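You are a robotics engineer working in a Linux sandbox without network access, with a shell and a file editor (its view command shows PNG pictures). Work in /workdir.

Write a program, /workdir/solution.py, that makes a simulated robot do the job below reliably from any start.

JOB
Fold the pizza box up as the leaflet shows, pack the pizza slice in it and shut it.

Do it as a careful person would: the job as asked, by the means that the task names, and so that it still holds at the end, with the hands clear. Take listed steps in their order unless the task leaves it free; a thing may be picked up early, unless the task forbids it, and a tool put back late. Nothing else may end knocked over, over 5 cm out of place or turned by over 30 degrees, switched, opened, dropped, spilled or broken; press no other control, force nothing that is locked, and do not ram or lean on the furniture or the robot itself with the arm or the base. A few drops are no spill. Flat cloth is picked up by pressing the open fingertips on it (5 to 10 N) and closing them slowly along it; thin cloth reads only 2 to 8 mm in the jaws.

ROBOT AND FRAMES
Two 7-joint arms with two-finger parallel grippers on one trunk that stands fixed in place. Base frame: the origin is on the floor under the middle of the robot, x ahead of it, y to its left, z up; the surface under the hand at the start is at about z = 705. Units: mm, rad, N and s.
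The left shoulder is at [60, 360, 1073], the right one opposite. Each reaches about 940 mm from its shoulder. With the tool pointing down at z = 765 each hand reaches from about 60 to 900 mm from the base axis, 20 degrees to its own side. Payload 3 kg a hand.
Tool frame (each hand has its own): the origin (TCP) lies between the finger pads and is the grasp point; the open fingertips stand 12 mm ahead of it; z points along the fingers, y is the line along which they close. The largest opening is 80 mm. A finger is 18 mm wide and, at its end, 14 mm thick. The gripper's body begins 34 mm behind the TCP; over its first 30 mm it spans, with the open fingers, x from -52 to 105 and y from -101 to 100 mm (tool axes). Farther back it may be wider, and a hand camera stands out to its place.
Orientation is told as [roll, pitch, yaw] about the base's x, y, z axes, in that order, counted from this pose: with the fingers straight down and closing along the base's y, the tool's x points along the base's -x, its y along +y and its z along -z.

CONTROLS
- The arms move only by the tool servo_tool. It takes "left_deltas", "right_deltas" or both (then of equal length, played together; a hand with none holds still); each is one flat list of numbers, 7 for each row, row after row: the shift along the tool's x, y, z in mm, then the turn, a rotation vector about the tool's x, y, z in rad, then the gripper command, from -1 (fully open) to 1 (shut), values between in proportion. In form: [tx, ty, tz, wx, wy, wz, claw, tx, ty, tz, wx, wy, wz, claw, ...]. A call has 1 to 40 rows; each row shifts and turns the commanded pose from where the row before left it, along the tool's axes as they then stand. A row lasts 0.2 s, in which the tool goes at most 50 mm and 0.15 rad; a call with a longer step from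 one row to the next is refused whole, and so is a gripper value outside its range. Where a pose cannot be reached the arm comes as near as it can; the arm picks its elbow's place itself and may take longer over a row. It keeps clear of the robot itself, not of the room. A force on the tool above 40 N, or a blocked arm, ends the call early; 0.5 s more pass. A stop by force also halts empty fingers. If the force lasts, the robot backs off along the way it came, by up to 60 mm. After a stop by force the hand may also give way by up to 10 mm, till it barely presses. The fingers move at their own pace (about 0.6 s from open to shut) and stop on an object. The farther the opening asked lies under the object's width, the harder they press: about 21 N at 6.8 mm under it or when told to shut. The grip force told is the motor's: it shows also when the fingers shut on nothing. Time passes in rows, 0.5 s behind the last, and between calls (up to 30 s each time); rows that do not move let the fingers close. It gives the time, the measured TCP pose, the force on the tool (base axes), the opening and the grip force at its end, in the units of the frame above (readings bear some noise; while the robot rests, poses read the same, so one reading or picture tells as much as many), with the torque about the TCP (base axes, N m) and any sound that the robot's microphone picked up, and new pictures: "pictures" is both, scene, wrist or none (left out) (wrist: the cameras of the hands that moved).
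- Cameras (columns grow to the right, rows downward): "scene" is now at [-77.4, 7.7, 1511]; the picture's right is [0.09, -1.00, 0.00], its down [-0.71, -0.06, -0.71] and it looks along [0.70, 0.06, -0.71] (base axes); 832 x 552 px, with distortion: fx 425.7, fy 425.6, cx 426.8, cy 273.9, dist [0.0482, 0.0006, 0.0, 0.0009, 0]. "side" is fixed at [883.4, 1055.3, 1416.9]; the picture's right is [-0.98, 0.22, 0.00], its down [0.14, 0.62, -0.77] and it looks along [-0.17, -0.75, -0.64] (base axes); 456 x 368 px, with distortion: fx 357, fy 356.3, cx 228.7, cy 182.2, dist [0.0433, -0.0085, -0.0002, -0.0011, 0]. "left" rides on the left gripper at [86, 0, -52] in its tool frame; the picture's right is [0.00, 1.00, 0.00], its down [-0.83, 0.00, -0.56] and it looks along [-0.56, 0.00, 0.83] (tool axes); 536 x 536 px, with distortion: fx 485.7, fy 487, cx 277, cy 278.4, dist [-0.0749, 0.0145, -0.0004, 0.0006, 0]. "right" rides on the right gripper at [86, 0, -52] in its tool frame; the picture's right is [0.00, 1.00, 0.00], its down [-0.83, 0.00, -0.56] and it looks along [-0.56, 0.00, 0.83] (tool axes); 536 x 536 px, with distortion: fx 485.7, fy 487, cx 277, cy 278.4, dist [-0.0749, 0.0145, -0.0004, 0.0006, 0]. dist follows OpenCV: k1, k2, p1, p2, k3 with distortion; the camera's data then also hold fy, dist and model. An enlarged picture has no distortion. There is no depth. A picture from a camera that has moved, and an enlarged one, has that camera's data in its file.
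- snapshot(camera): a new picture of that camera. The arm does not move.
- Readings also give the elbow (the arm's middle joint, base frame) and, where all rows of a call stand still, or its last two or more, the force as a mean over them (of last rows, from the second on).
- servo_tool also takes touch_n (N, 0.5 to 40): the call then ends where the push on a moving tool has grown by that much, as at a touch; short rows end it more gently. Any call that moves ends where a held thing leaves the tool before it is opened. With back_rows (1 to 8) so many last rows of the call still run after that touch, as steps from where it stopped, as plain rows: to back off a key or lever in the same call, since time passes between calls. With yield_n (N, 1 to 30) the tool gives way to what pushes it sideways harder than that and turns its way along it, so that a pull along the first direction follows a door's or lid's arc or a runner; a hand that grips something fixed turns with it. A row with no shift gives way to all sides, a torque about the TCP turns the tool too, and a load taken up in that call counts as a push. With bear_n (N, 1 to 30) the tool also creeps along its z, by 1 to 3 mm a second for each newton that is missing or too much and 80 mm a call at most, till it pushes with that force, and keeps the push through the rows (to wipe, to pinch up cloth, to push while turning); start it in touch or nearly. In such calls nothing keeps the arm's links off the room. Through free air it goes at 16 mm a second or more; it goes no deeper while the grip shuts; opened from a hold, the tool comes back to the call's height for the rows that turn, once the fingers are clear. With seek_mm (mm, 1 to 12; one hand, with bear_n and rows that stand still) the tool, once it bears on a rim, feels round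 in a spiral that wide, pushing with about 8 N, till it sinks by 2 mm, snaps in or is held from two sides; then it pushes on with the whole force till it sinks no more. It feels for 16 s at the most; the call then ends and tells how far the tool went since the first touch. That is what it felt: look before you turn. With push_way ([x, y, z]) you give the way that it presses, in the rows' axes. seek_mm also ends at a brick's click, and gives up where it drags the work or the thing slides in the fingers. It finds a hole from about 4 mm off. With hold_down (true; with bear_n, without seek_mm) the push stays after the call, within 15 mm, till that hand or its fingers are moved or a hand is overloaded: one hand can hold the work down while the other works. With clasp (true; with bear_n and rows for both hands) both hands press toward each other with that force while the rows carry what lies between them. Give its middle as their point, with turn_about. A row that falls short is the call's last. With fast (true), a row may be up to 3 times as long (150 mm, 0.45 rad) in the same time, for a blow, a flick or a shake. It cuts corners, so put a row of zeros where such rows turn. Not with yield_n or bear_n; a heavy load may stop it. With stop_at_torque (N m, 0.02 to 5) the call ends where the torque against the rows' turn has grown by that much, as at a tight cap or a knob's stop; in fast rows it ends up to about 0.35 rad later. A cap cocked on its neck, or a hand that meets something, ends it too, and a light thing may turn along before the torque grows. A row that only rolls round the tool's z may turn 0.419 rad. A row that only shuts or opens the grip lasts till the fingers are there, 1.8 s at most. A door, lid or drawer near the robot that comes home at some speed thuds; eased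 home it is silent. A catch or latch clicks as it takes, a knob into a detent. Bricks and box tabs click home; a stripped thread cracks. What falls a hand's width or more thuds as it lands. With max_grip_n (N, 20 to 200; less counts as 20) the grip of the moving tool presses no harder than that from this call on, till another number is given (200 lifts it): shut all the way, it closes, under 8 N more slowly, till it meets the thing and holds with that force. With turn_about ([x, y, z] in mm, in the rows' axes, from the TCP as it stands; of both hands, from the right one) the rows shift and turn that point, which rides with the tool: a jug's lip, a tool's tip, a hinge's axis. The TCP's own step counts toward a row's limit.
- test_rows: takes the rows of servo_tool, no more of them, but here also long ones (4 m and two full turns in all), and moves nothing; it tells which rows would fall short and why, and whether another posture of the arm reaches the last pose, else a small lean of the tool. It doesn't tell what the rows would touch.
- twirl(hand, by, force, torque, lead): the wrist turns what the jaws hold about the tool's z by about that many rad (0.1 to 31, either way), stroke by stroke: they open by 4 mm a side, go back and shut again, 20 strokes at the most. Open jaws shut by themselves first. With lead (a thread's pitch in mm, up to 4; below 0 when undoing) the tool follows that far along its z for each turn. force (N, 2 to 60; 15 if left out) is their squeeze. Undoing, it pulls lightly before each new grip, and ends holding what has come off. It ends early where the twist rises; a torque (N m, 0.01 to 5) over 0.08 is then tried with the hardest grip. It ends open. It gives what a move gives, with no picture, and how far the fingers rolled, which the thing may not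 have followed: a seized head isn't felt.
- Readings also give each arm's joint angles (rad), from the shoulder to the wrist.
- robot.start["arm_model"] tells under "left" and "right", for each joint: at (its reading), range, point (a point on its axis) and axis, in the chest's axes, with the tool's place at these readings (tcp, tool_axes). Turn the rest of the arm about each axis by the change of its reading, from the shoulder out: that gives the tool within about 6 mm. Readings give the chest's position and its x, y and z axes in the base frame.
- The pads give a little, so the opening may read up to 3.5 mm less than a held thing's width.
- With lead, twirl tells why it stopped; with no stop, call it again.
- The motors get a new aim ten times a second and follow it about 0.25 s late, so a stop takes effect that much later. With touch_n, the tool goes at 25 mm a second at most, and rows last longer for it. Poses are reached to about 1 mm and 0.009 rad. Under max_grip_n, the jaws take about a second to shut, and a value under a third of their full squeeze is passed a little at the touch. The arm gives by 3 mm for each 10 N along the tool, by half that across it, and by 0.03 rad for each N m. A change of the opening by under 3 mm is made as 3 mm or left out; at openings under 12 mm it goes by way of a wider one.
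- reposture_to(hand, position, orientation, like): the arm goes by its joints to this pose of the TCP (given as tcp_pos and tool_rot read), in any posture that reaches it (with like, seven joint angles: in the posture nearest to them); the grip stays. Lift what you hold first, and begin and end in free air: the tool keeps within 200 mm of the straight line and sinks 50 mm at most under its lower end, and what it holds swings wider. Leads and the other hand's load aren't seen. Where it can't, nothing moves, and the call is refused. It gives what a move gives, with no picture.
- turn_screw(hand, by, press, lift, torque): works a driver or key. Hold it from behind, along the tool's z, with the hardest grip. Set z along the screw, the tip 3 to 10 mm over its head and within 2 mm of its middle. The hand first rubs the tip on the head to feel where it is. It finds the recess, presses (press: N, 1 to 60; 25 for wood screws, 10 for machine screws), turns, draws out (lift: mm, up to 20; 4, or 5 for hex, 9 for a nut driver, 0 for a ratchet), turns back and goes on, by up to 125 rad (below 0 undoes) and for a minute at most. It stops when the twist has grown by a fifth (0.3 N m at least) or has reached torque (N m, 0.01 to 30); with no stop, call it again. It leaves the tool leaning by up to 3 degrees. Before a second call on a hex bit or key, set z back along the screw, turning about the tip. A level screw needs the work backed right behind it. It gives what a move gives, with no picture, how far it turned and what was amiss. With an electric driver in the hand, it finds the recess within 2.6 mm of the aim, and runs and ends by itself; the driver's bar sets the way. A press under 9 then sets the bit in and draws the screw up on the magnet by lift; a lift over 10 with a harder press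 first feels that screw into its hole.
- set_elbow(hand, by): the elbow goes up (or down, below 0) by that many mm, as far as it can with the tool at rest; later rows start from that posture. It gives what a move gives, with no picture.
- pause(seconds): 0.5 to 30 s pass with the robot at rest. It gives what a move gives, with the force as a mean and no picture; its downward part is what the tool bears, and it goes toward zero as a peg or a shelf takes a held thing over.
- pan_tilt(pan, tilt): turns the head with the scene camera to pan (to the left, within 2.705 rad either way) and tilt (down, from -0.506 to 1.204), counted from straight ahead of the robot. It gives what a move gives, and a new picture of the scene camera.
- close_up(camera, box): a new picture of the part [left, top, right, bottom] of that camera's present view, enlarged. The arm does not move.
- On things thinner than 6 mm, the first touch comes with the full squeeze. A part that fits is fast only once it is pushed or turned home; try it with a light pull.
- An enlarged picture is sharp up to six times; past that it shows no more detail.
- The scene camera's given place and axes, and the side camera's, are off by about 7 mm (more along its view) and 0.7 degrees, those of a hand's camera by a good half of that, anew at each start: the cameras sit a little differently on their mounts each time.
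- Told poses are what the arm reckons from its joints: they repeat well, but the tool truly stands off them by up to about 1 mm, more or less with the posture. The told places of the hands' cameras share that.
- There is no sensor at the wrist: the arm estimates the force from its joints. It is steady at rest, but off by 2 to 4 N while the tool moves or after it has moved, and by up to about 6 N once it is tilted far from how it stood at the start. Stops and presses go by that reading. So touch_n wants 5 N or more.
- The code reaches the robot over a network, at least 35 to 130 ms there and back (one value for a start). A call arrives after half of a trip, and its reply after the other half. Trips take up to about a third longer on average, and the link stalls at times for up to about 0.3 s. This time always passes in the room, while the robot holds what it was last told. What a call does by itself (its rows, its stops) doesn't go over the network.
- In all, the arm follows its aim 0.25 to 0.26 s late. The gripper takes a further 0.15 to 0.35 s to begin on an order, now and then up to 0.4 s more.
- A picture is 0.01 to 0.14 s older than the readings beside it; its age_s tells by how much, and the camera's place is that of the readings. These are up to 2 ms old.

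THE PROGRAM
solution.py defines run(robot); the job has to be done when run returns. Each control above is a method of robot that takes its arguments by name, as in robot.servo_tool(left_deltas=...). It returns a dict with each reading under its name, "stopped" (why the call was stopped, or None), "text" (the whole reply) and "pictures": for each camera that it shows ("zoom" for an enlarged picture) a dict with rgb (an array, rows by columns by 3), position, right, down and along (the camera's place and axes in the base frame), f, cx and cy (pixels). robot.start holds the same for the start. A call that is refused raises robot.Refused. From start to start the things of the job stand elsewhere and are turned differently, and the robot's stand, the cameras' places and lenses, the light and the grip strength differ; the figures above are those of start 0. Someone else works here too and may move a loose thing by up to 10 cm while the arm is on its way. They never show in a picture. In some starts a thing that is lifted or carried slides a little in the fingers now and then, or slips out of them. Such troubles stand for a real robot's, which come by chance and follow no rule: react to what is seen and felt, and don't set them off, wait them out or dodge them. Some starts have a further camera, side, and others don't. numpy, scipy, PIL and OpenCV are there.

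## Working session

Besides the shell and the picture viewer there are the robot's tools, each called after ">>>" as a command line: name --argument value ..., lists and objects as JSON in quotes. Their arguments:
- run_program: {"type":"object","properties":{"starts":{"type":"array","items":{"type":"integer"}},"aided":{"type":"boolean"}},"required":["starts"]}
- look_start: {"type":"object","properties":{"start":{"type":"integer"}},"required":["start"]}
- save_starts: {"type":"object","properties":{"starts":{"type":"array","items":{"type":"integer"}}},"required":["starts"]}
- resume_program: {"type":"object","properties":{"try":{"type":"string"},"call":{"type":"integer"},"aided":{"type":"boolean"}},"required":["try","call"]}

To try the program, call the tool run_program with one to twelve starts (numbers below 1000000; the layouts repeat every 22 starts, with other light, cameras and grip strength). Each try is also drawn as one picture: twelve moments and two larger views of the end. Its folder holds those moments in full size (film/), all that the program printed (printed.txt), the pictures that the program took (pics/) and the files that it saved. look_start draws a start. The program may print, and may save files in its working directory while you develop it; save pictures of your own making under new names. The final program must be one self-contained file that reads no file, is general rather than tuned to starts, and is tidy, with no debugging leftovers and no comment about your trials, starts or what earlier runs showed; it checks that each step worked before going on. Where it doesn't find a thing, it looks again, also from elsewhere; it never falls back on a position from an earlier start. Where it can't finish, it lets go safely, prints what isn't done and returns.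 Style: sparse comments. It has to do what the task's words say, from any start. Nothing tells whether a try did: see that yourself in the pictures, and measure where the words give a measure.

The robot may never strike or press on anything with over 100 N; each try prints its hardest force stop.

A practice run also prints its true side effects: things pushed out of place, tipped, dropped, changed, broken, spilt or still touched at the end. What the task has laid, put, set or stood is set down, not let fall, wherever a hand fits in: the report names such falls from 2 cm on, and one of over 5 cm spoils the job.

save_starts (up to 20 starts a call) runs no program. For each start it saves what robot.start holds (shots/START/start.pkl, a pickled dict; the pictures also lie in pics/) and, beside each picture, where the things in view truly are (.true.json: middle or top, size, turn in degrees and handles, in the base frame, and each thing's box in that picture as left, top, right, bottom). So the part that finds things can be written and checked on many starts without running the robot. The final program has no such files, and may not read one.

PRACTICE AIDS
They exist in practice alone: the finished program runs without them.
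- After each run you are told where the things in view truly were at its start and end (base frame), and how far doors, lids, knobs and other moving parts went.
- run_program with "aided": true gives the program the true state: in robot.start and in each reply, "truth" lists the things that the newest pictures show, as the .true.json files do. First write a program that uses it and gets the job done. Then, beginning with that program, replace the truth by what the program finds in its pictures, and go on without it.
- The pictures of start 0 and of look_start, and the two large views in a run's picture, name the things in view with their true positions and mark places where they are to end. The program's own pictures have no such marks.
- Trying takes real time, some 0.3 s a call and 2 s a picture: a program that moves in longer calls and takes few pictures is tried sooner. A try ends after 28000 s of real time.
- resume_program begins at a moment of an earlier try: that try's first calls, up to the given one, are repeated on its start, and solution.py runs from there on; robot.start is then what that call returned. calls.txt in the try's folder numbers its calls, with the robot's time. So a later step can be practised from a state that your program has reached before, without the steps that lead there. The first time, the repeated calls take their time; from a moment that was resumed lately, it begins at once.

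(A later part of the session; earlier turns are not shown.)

```bash
cd /workdir; ls; wc -l src/*.py; cat src/mk
```

```text
__pycache__
dev
pics
runs
shots
solution.py
src
src_049
start0
   99 src/a_model.py
  227 src/b_vision.py
  191 src/c_rig.py
  568 src/d_job.py
   67 src/dbg.py
   25 src/t.py
 1177 total
#!/bin/bash
cd /workdir/src; cat a_model.py b_vision.py c_rig.py d_job.py $(for x in "$@"; do echo $x.py; done) > ../solution.py; python3 -m py_compile ../solution.py
```

```bash
cd /workdir; cat src/a_model.py src/b_vision.py
```

```text
"""Fold the pizza box as the leaflet shows, pack the slice in it and shut it.

Box frame: origin under the middle of the bottom, u across the box (away from the robot),
v toward the lid, z up from the table. Lengths in mm, angles in degrees.
"""
from typing import NamedTuple

import cv2
import numpy as np
from scipy.ndimage import map_coordinates
from scipy.optimize import least_squares
from scipy.spatial.transform import Rotation

TABLE = 705.0
HANDS = ('left', 'right')
SHOULDER = {'left': np.array([60.0, 360.0]), 'right': np.array([60.0, -360.0])}
DOWN = np.diag([-1.0, 1.0, -1.0])
U, V, Z = np.eye(3)
PLATE_RADIUS, PLATE_FLOOR = 85, 5
SLICE_TOP, SAUCE_OFFSET = 30, 5.5


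class Trouble(Exception):
    """A step did not come out as it should."""


def vec(*x):
    return np.array(x, float)


def sin(a):
    return np.sin(np.radians(a))


def cos(a):
    return np.cos(np.radians(a))


def turn(*w):
    return Rotation.from_rotvec(w, degrees=True).as_matrix()


def ori(yaw, lean_u=0, lean_v=0):
    """Fingers down and turned by yaw, then the wrist leaned toward +u and +v."""
    return turn(-lean_v, lean_u, 0) @ turn(0, 0, yaw) @ DOWN


def frame(pose):
    """Axes and origin of a thing that lies on the table at (x, y, yaw)."""
    return turn(0, 0, pose[2]), vec(pose[0], pose[1], TABLE)


# ---------------------------------------------------------------- the blank

def both_halves(half):
    return half + [(-u, v) for u, v in half[::-1]]


def blank_panels():
    """name: (parent, point on the crease, way from the crease to the free edge, outline)"""
    panels = {
        'base': (None, None, None, both_halves([(76.5, -74.1), (76.5, 74.1)])),
        'front': ('base', (0, -74.1), (0, -1), both_halves([(76.5, -133), (76.5, -74.1)])),
        'top': ('front', (0, -133), (0, -1), both_halves([(73.7, -140), (73.7, -133)])),
        'inner': ('top', (0, -140), (0, -1), both_halves(
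            [(22.5, -197.5), (24.5, -200), (54, -200), (56, -197.5), (70, -197.5), (73.7, -140)])),
        'back': ('base', (0, 74.1), (0, 1), both_halves([(76.5, 74.1), (76.5, 133)])),
        'lid': ('back', (0, 133), (0, 1), both_halves([(72, 133), (72, 271)])),
        'flap': ('lid', (0, 271), (0, 1), both_halves([(67, 271), (56, 320.5)]))}
    side = [(76.5, -70.7), (135.8, -70.7), (135.8, 70.7), (76.5, 70.7)]
    ear = [(79, 70.7), (134, 70.7), (134, 111), (124.5, 130.3), (79, 130.3)]
    wing = [(72, 138.5), (80, 140), (90.5, 145.5), (101, 156.5), (112, 173.5), (122.5, 193), (122.5, 244),
            (72, 264)]
    for name, k in (('near', -1), ('far', 1)):
        panels[name] = ('base', (k * 76.5, 0), (k, 0), [(k * u, v) for u, v in side])
        panels[name + '_wing'] = ('lid', (k * 72, 202), (k, 0), [(k * u, v) for u, v in wing])
        for end, j in (('_front', -1), ('_back', 1)):
            panels[name + end] = (name, (k * 106, j * 70.7), (0, j), [(k * u, j * v) for u, v in ear])
    return panels


PANELS = blank_panels()


def placed(name, folds):
    """Rotation and shift that take a panel from the flat blank to its folded place."""
    parent, hinge, way, _ = PANELS[name]
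    if parent is None:
        return np.eye(3), np.zeros(3)
    R, t = placed(parent, folds)
    hinge = vec(*hinge, 1.5)
    Q = turn(*np.cross(vec(*way, 0), Z) * folds.get(name, 0))
    return R @ Q, t + R @ (hinge - Q @ hinge)


def family(names):
    """These panels and all that hang on them."""
    children = [name for name, panel in PANELS.items() if panel[0] in names]
    return set(names) | (family(children) if children else set())

# ---------------------------------------------------------------- seeing

def unlike_card(rgb):
    """By how much each pixel is redder or paler than the card, the yellowest thing in view."""
    hue = -np.diff(np.log(cv2.GaussianBlur(rgb, (0, 0), 0.8) + 8))
    middle = cv2.blur(hue, (7, 7))[60:-130:4, 90:-90:4].reshape(-1, 2)
    yellow = middle @ (-1.5, 1)
    card = np.median(middle[yellow >= np.percentile(yellow, 75)], 0)
    return np.maximum(hue[..., 0] - card[0], 0) + 0.6 * np.maximum(card[1] - hue[..., 1], 0)


class View:
    """A wrist picture without distortion; mount is the camera's offset from its told place."""

    def __init__(self, picture, hand, mount=np.zeros(6)):
        f, fy = picture['f'], picture.get('fy', picture['f'])
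        self.K = np.array([[f, 0, picture['cx']], [0, fy, picture['cy']], [0, 0, 1.0]])
        self.rgb = cv2.undistort(np.ascontiguousarray(picture['rgb']), self.K,
                                 np.array(picture.get('dist', np.zeros(5)), float)).astype(np.float32)
        self.axes = np.array([picture[k] for k in ('right', 'down', 'along')], float).T
        self.place = np.array(picture['position'], float)
        self.hand, self.mount = hand, mount
        self.odd = unlike_card(self.rgb)
        rows, cols = self.odd.shape
        self.free = np.zeros((rows, cols), np.uint8)
        self.free[6:-6, 6:-6] = 1
        self.free[int(0.77 * rows):, :int(0.21 * cols)] = 0
        self.free[int(0.77 * rows):, int(0.82 * cols):] = 0

    def eye(self):
        return self.place + self.axes @ self.mount[:3]

    def project(self, points):
        d = (points - self.eye()) @ (self.axes @ turn(*self.mount[3:])) @ self.K.T
        return d[..., :2] / np.maximum(d[..., 2:], 1)

    def hide(self, points):
        cv2.fillConvexPoly(self.free, cv2.convexHull(self.polygon(points)), 0)

    def polygon(self, points):
        return np.int32(np.clip(self.project(points), -5e3, 5e3).round())

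    def sees(self, px):
        return sample(self.free, px, 0) > 0

    def plan(self, height, cell):
        """The picture laid on a level plane, rows along x; also which cells it shows, and their places."""
        gaze = self.axes[:, 2]
        middle = self.eye() + gaze * (TABLE + height - self.eye()[2]) / gaze[2]
        steps = np.arange(-300, 300, cell)
        grid = np.stack(np.meshgrid(steps, steps, [0], indexing='ij'), -1)[:, :, 0] + middle
        px = self.project(grid).astype(np.float32)
        return cv2.remap(self.rgb, px[..., 0], px[..., 1], cv2.INTER_LINEAR), self.sees(px), grid[..., :2]


def sample(image, px, order=1):
    return map_coordinates(image, [px[..., 1], px[..., 0]], order=order, mode='nearest')


def on_table(pose, points):
    B, o = frame(pose)
    return points @ B.T + o


def faces(view, pose, folds):
    """name: (corners of the face that is turned to the camera, the way through the card from it)"""
    B, o = frame(pose)
    found = {}
    for name, (_, _, _, corners) in PANELS.items():
        R, t = placed(name, folds)
        inner = (B.T @ (view.eye() - o) - t) @ R[:, 2] > 1.5
        found[name] = vec(*[(*c, 3 * inner) for c in corners]) @ R.T + t, R[:, 2] * (1 - 2 * inner)
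    return found


def silhouette(view, pose, panels, depths=(0,)):
    mask = np.zeros(view.odd.shape, np.uint8)
    for corners, through in panels.values():
        for depth in depths:
            cv2.fillPoly(mask, [view.polygon(on_table(pose, corners + depth * through))], 1)
    return mask


def outline(view, pose, folds, only=PANELS):
    """Points of the box's silhouette in the box frame, each with a way along and out of its edge."""
    panels, found = faces(view, pose, folds), []
    for corners, through in (panels[name] for name in only):
        for a, b in zip(corners, np.roll(corners, -1, 0)):
            length = np.linalg.norm(b - a)
            along = (b - a) / length
            out = np.cross(along, through)
            out *= np.sign(out @ (a - corners.mean(0)))
            cut = 2 * through * (out[2] > 0.8)  # the cut edge of a standing panel shows too
            found += [(a + cut + along * s, along, out) for s in np.arange(3.5, length - 3, 5)]
    edge, mask = np.array(found), silhouette(view, pose, panels)
    px, normal = edge_pixels(view, pose, edge)
    return edge[sample(mask, px + 4 * normal, 0) + sample(mask, px + 8 * normal, 0) == 0]


def edge_pixels(view, pose, edge):
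    px, along, out = (view.project(on_table(pose, edge[:, 0] + d)) for d in (0, edge[:, 1], edge[:, 2]))
    normal = (along - px)[:, ::-1] * (1, -1)
    normal /= np.linalg.norm(normal, axis=1)[:, None] + 1e-9
    return px, normal * np.sign(((out - px) * normal).sum(1))[:, None]


def trust(edge):
    """Standing panels count for less: they are in shade, and their angles are less sure."""
    return 0.25 + 0.75 * np.cross(edge[:, 1], edge[:, 2])[:, 2] ** 2


def borne_out(view, px, normal):
    """Whether there is card inside these points of an edge and something else outside."""
    inside, outside = (sample(view.odd, px + s * normal) for s in (-4, 4))
    return (inside < 0.16) & (outside > inside + 0.05)


def agreement(view, pose, folds, only=PANELS):
    """The share of the visible silhouette that the picture bears out."""
    edge = outline(view, pose, folds, only)
    px, normal = edge_pixels(view, pose, edge)
    weight = trust(edge) * view.sees(px)
    return weight @ borne_out(view, px, normal) / max(weight.sum(), 12)


def matches(view, pose, edge, reach):
    px, normal = edge_pixels(view, pose, edge)
    s = np.arange(-reach - 2, reach + 2.1, 0.5)
    line = sample(view.odd, px[:, None] + s[:, None] * normal[:, None])
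    inside, s = line[:, :-8], s[4:-4]
    rise = (line[:, 7:-1] - line[:, 1:-7]) * (inside < 0.25)
    best = (np.minimum(rise, 0.3) + 0.05 * rise - 0.03 * (s / reach) ** 2).argmax(1)
    weight = np.clip(rise, 0, None) ** 2 * (np.abs(s - s[best][:, None]) < 1.6)
    hit = px + normal * ((weight @ s) / (weight.sum(1) + 1e-9))[:, None]
    good = view.sees(px) & (rise[np.arange(len(px)), best] > 0.04)
    return edge[good, 0], hit[good], normal[good], trust(edge[good])


def fit(views, pose, folds, only=PANELS, mounts=None, near=False):
    """Refine the box's pose on its silhouette; with mounts, the cameras' offsets as well."""
    x = np.r_[pose, np.concatenate([mounts[h] for h in HANDS]) if mounts else []]

    def adopt(x):
        if mounts:
            mounts.update(zip(HANDS, x[3:].reshape(2, 6)))
            for view in views:
                view.mount = mounts[view.hand]

    def misfit(x):
        adopt(x)
        gaps = np.concatenate([((view.project(on_table(x, p)) - hit) * n).sum(1)
                               for view, (p, hit, n, _) in zip(views, pairs)])
        weights = np.concatenate([pair[3] for pair in pairs])
        gaps = np.sign(gaps) * np.sqrt(weights * np.log1p((gaps / soft) ** 2)) * soft
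        prior = x[3:] / np.tile([2, 2, 2, 0.25, 0.25, 0.25], 2) if mounts else []
        return np.r_[gaps, (x[:3] - pose) * (0.4 if near else 0.02), prior]

    for reach, soft in ((14, 4), (9, 2), (5, 1), (3, 0.7))[2 * near:]:
        pairs = [matches(view, x, outline(view, x, folds, only), reach) for view in views]
        x = least_squares(misfit, x, x_scale='jac', max_nfev=15).x
        adopt(x)
    return x[:3], min(agreement(view, x, folds, only) for view in views)


def search(view, pose, folds, only=PANELS, span=130, twist=35):
    """The best of the poses within span and twist of a guess, refined."""
    steps = np.arange(-span, span + 1, 6.0)
    shifts = np.stack(np.meshgrid(steps, steps, [0.0]), -1).reshape(-1, 1, 3)
    odd = cv2.GaussianBlur(np.minimum(view.odd, 0.4), (0, 0), 2.5)
    tops = []
    for yaw in pose[2] + np.arange(-twist, twist + 1, 2.5):
        guess = vec(pose[0], pose[1], yaw)
        edge = outline(view, guess, folds, only)[::2]
        a, b = (view.project(on_table(guess, edge[:, 0] + s * edge[:, 2]) + shifts) for s in (-5, 5))
        inside, outside = sample(odd, a, 0), sample(odd, b, 0)
        score = (np.clip(outside - inside, -0.08, 0.15) * (inside < 0.15) * view.sees(a)).sum(1)
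        tops.append((score.max(), guess + shifts[score.argmax(), 0]))
    tops.sort(key=lambda top: -top[0])
    return max((fit([view], guess, folds, only) for _, guess in tops[:2]), key=lambda found: found[1])


def read_angle(view, pose, folds, name, angles):
    """The one of these angles of a panel with which the silhouette takes in most card and least else."""
    card = np.clip(0.11 - view.odd, -0.08, 0.04) * view.free
    masks = (silhouette(view, pose, faces(view, pose, {**folds, name: angle}), (0, 2)) for angle in angles)
    return angles[np.argmax([(card * mask).sum() for mask in masks])]


def find_slice(view, floor):
    """Middle and heading (tip to crust) of the red-topped wedge that lies at the height floor."""
    rgb, seen, grid = view.plan(floor + SLICE_TOP, 1.0)
    sauce = (np.log(rgb + 8) @ (1, -2, 1) > 0.42) & seen
    sauce = cv2.morphologyEx(np.uint8(sauce), cv2.MORPH_CLOSE, np.ones((3, 3)))
    for contour in cv2.findContours(sauce, cv2.RETR_EXTERNAL, cv2.CHAIN_APPROX_SIMPLE)[0]:
        if not 1300 < cv2.contourArea(contour) < 2700:
            continue
        cells = grid[cv2.fillConvexPoly(np.zeros_like(sauce), cv2.convexHull(contour), 1) > 0]
        middle = cells.mean(0)
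        spread, ways = np.linalg.eigh(np.cov(cells.T))
        way = ways[:, 1] * -np.sign((((cells - middle) @ ways[:, 1]) ** 3).sum())
        if 7 < spread[0] ** 0.5 < 12 and 17 < spread[1] ** 0.5 < 25:
            return vec(*middle - SAUCE_OFFSET * way, np.degrees(np.arctan2(way[1], way[0])))
    return None


def find_plate(view, near):
    """Middle of the pale disc at or beside a point."""
    rgb, seen, grid = view.plan(16, 2.0)
    red = np.where(seen, np.clip(np.log(rgb + 8) @ (1, -1, 0), 0.05, 0.35), 0.2)
    radius = 2 * np.hypot(*np.mgrid[-48:49, -48:49])
    outside, inside = (np.abs(radius - r) < 4 for r in (PLATE_RADIUS + 5, PLATE_RADIUS - 5))
    rim = cv2.filter2D(red, -1, outside / outside.sum() - inside / inside.sum())
    rim[np.linalg.norm(grid - near[:2], axis=-1) > 200] = 0
    return grid.reshape(-1, 2)[rim.argmax()] if rim.max() > 0.12 else None


def find_table_edge(view, plate):
    """The x of the last strong line across the picture on the near side of the plate."""
    rgb, seen, grid = view.plan(0, 2.0)
    rows = (seen.sum(1) > 60) & (grid[:, 0, 0] < plate[0] - PLATE_RADIUS - 20)
    if rows.sum() < 20:
        return None
    shade = np.nanmedian(np.where(seen[..., None], np.log(rgb + 8), np.nan)[rows], 1)
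    rise = np.abs(shade[4:] - shade[:-4]).sum(1)
    strong = np.flatnonzero(rise > max(0.8, 0.6 * rise.max()))
    return grid[rows, 0, 0][strong[-1]] + 1 if len(strong) else None
```

```bash
cd /workdir; cat src/c_rig.py; cat src/dbg.py
```

```text
# ---------------------------------------------------------------- moving

TCP, TIP = vec(0, 0, 0), vec(0, 0, 12)
LENS, GAZE = vec(86, 0, -52), vec(-0.56, 0, 0.83)
OPEN = 80


class Aim(NamedTuple):
    """A pose of the TCP, with the opening to ask for and the length of the rows that lead there."""
    place: np.ndarray
    axes: np.ndarray
    gap: float = None
    step: float = 40

    def but(self, up=0, **changes):
        return self._replace(place=self.place + up * Z, **changes)

    def at_least(self, height):
        return self.but(up=max(0, TABLE + height - self.place[2]), step=40)

    def heading(self, hand):
        """The yaw, counted within the range of that arm's wrist."""
        x, y = self.place[:2] - SHOULDER[hand]
        least = np.degrees(np.arctan2(y, x)) - (225 if hand == 'left' else 135)
        z, w = Rotation.from_matrix(self.axes @ DOWN).as_quat()[2:]
        return (np.degrees(2 * np.arctan2(z, w)) - least) % 360 + least


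def twist(start, end):
    return Rotation.from_matrix(start.axes.T @ end.axes).as_rotvec()


def elbow_motion(model, joints, hand):
    """How far the elbow is swung outward, and the joint motion that swings it on with the tool at rest."""
    R, t, points, axes = np.eye(3), np.zeros(3), [], []
    for point, axis, change in zip(np.array(model['point']), np.array(model['axis']), joints - model['at']):
        points.append(R @ point + t)
        axes.append(R @ axis)
        Q = turn(*axis * np.degrees(change))
        R, t = R @ Q, t + R @ (point - Q @ point)
    points, axes = np.array(points), np.array(axes)
    line, elbow = points[4] - points[0], points[3] - points[0]
    line *= (-1 if hand == 'left' else 1) / np.linalg.norm(line)
    motion = np.linalg.svd(np.c_[np.cross(points, axes) / 300, axes].T)[2][-1]
    shift = motion[:3] @ np.cross(axes[:3], points[3] - points[:3])
    outward = np.cross(line, Z)
    swivel = np.degrees(np.arctan2(elbow @ outward, elbow @ np.cross(outward, line)))
    return swivel, motion * np.sign(shift @ np.cross(line, elbow))


class Rig:
    """Leads the hands along lists of aims, given in the frame of the box."""

    def __init__(self, robot):
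        self.robot, self.now = robot, robot.start
        self.pose = None
        self.aim = {hand: self.measured(hand).but(gap=min(self.gap(hand), OPEN)) for hand in HANDS}
        self.strained = set()
        self.swivel = {'left': 36, 'right': 14}
        self.clicks = 0

    def measured(self, hand):
        R = Rotation.from_euler('xyz', self.now[hand + '_tool_rot']).as_matrix() @ DOWN
        return Aim(vec(*self.now[hand + '_tcp_pos']), R)

    def sync(self, hand):
        self.aim[hand] = self.measured(hand).but(gap=self.aim[hand].gap)

    def gap(self, hand):
        return self.now[hand + '_finger_gap']

    def tip(self, hand, tool=TIP):
        (B, o), now = frame(self.pose), self.measured(hand)
        return B.T @ (now.place + now.axes @ tool - o)

    def force(self, hand):
        return frame(self.pose)[0].T @ self.now[hand + '_contact_force']

    def at(self, point, R, tool=TIP, pose=None, **how):
        """The aim that puts a point of the tool on a point of the box (or of the thing at pose)."""
        B, o = frame(self.pose if pose is None else pose)
        return Aim(o + B @ (point - R @ tool), B @ R, **how)

    def rows(self, hand, way):
        rows = [self.aim[hand]]
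        for aim in way:
            last = rows[-1]
            shift, w = aim.place - last.place, twist(last, aim)
            count = np.ceil(max(np.linalg.norm(shift) / aim.step, np.linalg.norm(w) / 0.13, 1) - 1e-6)
            gap = last.gap if aim.gap is None else aim.gap
            rows += [Aim(last.place + s * shift, last.axes @ turn(*np.degrees(s * w)), gap)
                     for s in np.arange(1, count + 1) / count]
        return rows[1:]

    def play(self, ways, may_slip=False, **options):
        rows = {hand: self.rows(hand, way) for hand, way in ways.items()}
        count = max(map(len, rows.values()))
        for first in range(0, count, 40):
            before, deltas = dict(self.aim), {hand + '_deltas': [] for hand in rows}
            for i in range(first, min(first + 40, count)):
                for hand in rows:
                    last, aim = before[hand], rows[hand][min(i, len(rows[hand]) - 1)]
                    row = *last.axes.T @ (aim.place - last.place), *twist(last, aim), 1 - aim.gap / 40
                    deltas[hand + '_deltas'] += map(float, row)
                    before[hand] = aim
            self.now = self.robot.servo_tool(**deltas, pictures='none', **options)
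            self.aim = before
            self.clicks += self.now['text'].count('click')
            short = max(np.linalg.norm(self.measured(hand).place - self.aim[hand].place) for hand in rows)
            stretched = 'out of reach' in self.now['text']
            if self.now['stopped'] or stretched or 'bear_n' in options:
                for hand in rows:
                    self.sync(hand)
                    self.strained.add(hand)
            if self.now['stopped']:
                if may_slip and 'held thing' in self.now['text']:
                    return
                raise Trouble(self.now['stopped'])
            if stretched and short > 8 and 'bear_n' not in options:
                raise Trouble('the arm does not reach')

    def move(self, hand, *way, **options):
        self.play({hand: way}, **options)

    def pause(self, seconds):
        self.now = self.robot.pause(seconds=seconds)

    def keep_elbow(self, hand):
        """The arms do not avoid each other; with the elbows out, their forearms stay apart."""
        model, joints = self.robot.start['arm_model'][hand], np.array(self.now[hand + '_joint angles'])
        way = self.swivel[hand] - elbow_motion(model, joints, hand)[0]
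        if -25 < way < 12 or joints[1] < 0.2:  # drawn in, the shoulder would turn the wrong way round
            return
        low, high = np.array(model['range']).T
        path = []
        for _ in range(120):
            swivel, motion = elbow_motion(model, joints, hand)
            joints = joints + 0.04 * np.sign(way) * motion
            if way * (self.swivel[hand] - swivel) < 0 or (joints < low).any() or (joints > high).any():
                break
            path.append(joints)
        place = {'position': self.now[hand + '_tcp_pos'], 'orientation': self.now[hand + '_tool_rot']}
        for joints in path[::-20][::-1]:
            self.now = self.robot.reposture_to(hand=hand, like=joints.tolist(), **place)
            self.sync(hand)

    def swing(self, hand, goal, height=150):
        """Up, over and round to above a goal, no lower than height."""
        if hand in self.strained:
            start = self.aim[hand].but(up=25, step=13)
            self.move(hand, start, start.at_least(height))
            self.sync(hand)
        start, goal = self.aim[hand].at_least(height), goal.at_least(height)
        a, b = start.heading(hand), goal.heading(hand)
        between = [Aim(start.place + s * (goal.place - start.place), ori(a + s * (b - a)), goal.gap)
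                   for s in np.linspace(0, 1, int(abs(b - a) // 100) + 2)[1:-1]]
        self.move(hand, start, *between, goal)
        if hand in self.strained:
            self.sync(hand)
            self.strained.discard(hand)
        self.keep_elbow(hand)

    def bear(self, hand, force, rows=12, **options):
        self.move(hand, *[self.aim[hand]] * rows, bear_n=force, **options)

    def bear_down(self, hand, force, stay):
        self.bear(hand, force, 8, hold_down=stay, push_way=(-self.aim[hand].axes[2]).tolist())

    def press(self, hand, point, R, force, gap=OPEN, stay=True):
        """Put the fingertips on the card and bear down."""
        lowest = 8 * abs(R[2, 0]) + (gap / 2 + 13) * abs(R[2, 1])
        spot = self.at(point + lowest * Z, R, gap=gap)
        self.swing(hand, spot.but(up=100))
        self.move(hand, spot.but(up=12, step=25), spot.but(up=1, step=5))
        self.bear_down(hand, force, stay)
        if abs(self.tip(hand)[2] - lowest - point[2]) > 9:
            raise Trouble('the fingers did not come to rest on the card')

    def pinch(self, hand, grip, opening, thickness=(1.2, 5)):
        """Come down astride a standing panel and shut the jaws on it."""
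        self.swing(hand, grip.but(up=45, gap=opening), 110)
        self.move(hand, grip.but(up=45, step=40), grip.but(step=20), grip.but(gap=0), max_grip_n=20)
        self.move(hand, *[grip] * 3)
        if not thickness[0] < self.gap(hand) < thickness[1]:
            raise Trouble('the jaws did not close on the card')

    def let_go(self, hand, opening, rise=50):
        here = self.aim[hand].but(gap=opening)
        self.move(hand, *[here] * 3, here.but(up=rise))


# ================================================================ test only
import pickle, sys
np.set_printoptions(suppress=True)
TRUE={'left side':'near','right side':'far','left front ear':'near_front','left back ear':'near_back','right front ear':'far_front','right back ear':'far_back','front wall':'front','wall top':'top','inner wall':'inner','back wall':'back','lid':'lid','lid flap':'flap','left lid wing':'near_wing','right lid wing':'far_wing'}
OPT=dict(last=99,fix=False,trace=(9,16),state=None)
def true_state(r):
    T={t['name']:t for t in r.get('truth') or []}; a={TRUE[n[10:]]:t['now'] for n,t in T.items() if n[10:] in TRUE and 'now' in t}
    P=[(vec(*PANELS[TRUE[n[10:]]][1]),vec(*t['pivot'][:2])) for n,t in T.items() if n[10:] in TRUE and (TRUE[n[10:]] in('near','far','front','back') or (TRUE[n[10:]] in('lid','flap') and abs(a.get('back',99))+abs(a.get('lid',99))<5))]
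    pose=None
    if 'pizza box' in T: P.append((vec(0,0),vec(*T['pizza box']['centre'][:2])))
    if len(P)>1:
        X,Y=np.array([p[0] for p in P]),np.array([p[1] for p in P]); x,y=X-X.mean(0),Y-Y.mean(0)
        w=np.degrees(np.arctan2((x[:,0]*y[:,1]-x[:,1]*y[:,0]).sum(),(x*y).sum())); pose=vec(*Y.mean(0)-turn(0,0,w)[:2,:2]@X.mean(0),w)
    return T,a,pose
def f1(x): return ','.join(f'{v:.1f}' for v in x)
class Proxy:
    def __init__(s,r): s.r=r; s.start=r.start; s.Refused=r.Refused; s.n=0; s.log=open('log.txt','w'); s.tr=open('trace.txt','w'); s.trace=False; s.said={}; s.angles={}; s.shot=r.start
    def note(s,*x): print(*x,file=s.tr,flush=True)
    def __getattr__(s,name):
        def call(**k):
            if s.trace and name=='servo_tool': k['pictures']='both'
            r=getattr(s.r,name)(**k); s.n+=1; s.shot=r if name=='snapshot' else s.shot; s.log.write(r['text']+'\n\n'); s.log.flush()
            f=sys._getframe(1); N=[]
            while f:
                if f.f_code.co_name not in('play','move','<lambda>','attempt','run','<module>','main'): N.append(f.f_code.co_name)
                f=f.f_back
            ex=' | '.join(l for l in r['text'].split('\n') if not l.startswith(('t:','left','right_','right joints','chest','head','stops so')))
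            T,a,p=true_state(r); new={n:v for n,v in a.items() if abs(v-s.said.get(n,0))>1.5}; s.said.update(new); s.angles.update(a)
            hs=[h for h in HANDS if h+'_deltas' in k] ; j=s.job
            s.note(s.n,r.get('t',''),name[:4],'<'.join(N[:2]),*[f"{h[0]} tip {f1(frame(j.pose)[0].T@(vec(*r[h+'_tcp_pos'])+Rotation.from_euler('xyz',r[h+'_tool_rot']).as_matrix()@DOWN@TIP-frame(j.pose)[1]))} F {f1(frame(j.pose)[0].T@r[h+'_contact_force'])} g {r[h+'_finger_gap']}" for h in hs],*[f'{n}={v:.0f}' for n,v in new.items()],'' if p is None else '@'+f1(p),'!'+ex[:150] if ex.strip() and name!='snapshot' else '')
            return r
        return call
class Job(Job):
    def __init__(s,robot):
        robot=Proxy(robot); robot.job=s; super().__init__(robot); s.k=0
        if OPT['state']:
            s.__dict__.update(eval(OPT['state'],dict(array=np.array,np=np))); s.holding=globals().get(s.holding or ''); s.strained=set(HANDS); s.last_look=None
    def steps(s):
        def wrap(i,f):
            def g():
                s.robot.trace=i in OPT['trace']; print(f'[{i}]',end=' '); s.robot.note('STEP',i)
                st={k:getattr(s,k) for k in('pose','mounts','folds','plate','edge','swivel','clicks')}; st['holding']=next((k for k,v in globals().items() if v is s.holding and v is not None),None); st['first']=i
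                print(i,s.robot.n,s.now['t'],repr(st).replace('\n',''),file=open('states.txt','a'))
                f()
            return g
        return [(n,wrap(i,f)) for i,(n,f) in enumerate(super().steps())][getattr(s,'first',0):OPT['last']+1]
    def view(s,hand):
        v=super().view(hand); s.k+=1; T,a,p=true_state(s.robot.shot)
        pickle.dump(dict(pic=s.robot.shot['pictures'][hand],hand=hand,mount=s.mounts[hand],pose=s.pose,holding=s.holding and s.holding[0],folds=dict(s.folds),look=s.last_look,T=T,a=a,p=p,by=sys._getframe(2).f_code.co_name,n=s.robot.n),open(f'v{s.robot.n:03d}.pkl','wb'))
        return v
    def off(s,p): return f1([*(frame(p)[0].T[:2,:2]@(s.pose-p)[:2]),s.pose[2]-p[2]]) if p is not None else '?'
    def see(s,lookout,**ranges):
        v=super().see(lookout,**ranges); T,a,p=true_state(s.robot.shot); a=s.robot.angles
        tr={n:a.get(n,0)+(a.get('inner',0) if n=='top' else 0.7*(a.get('lid',0)-s.folds['lid']) if n=='back' else 0) for n in ranges}
        txt=' '.join(f"{n}={s.folds[n]:.0f}/{tr[n]:.0f}" for n in ranges)+f' ({s.off(p)} q{agreement(v,s.pose,s.folds):.1f})'
        print(txt,end=' '); s.robot.note('  SEE',txt)
        if OPT['fix']:
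            for n in ranges:
                if abs(tr[n]-s.folds[n])>8: s.folds[n]=tr[n]
            if p is not None and s.mounts['left'].any() and (np.hypot(*(s.pose-p)[:2])>5 or abs(s.pose[2]-p[2])>2): s.pose=p
        return v
    def survey(s):
        super().survey(); T=true_state(s.robot.shot)[0]; print('edge',round(s.edge),'plate',s.plate.round(),T.get('pizza plate',{}).get('centre'),end=' ')
    def calibrate(s):
        super().calibrate(); print('cal',s.off(true_state(s.robot.shot)[2]),'at',s.pose.round(),end=' '); s.robot.note(s.mounts)
```

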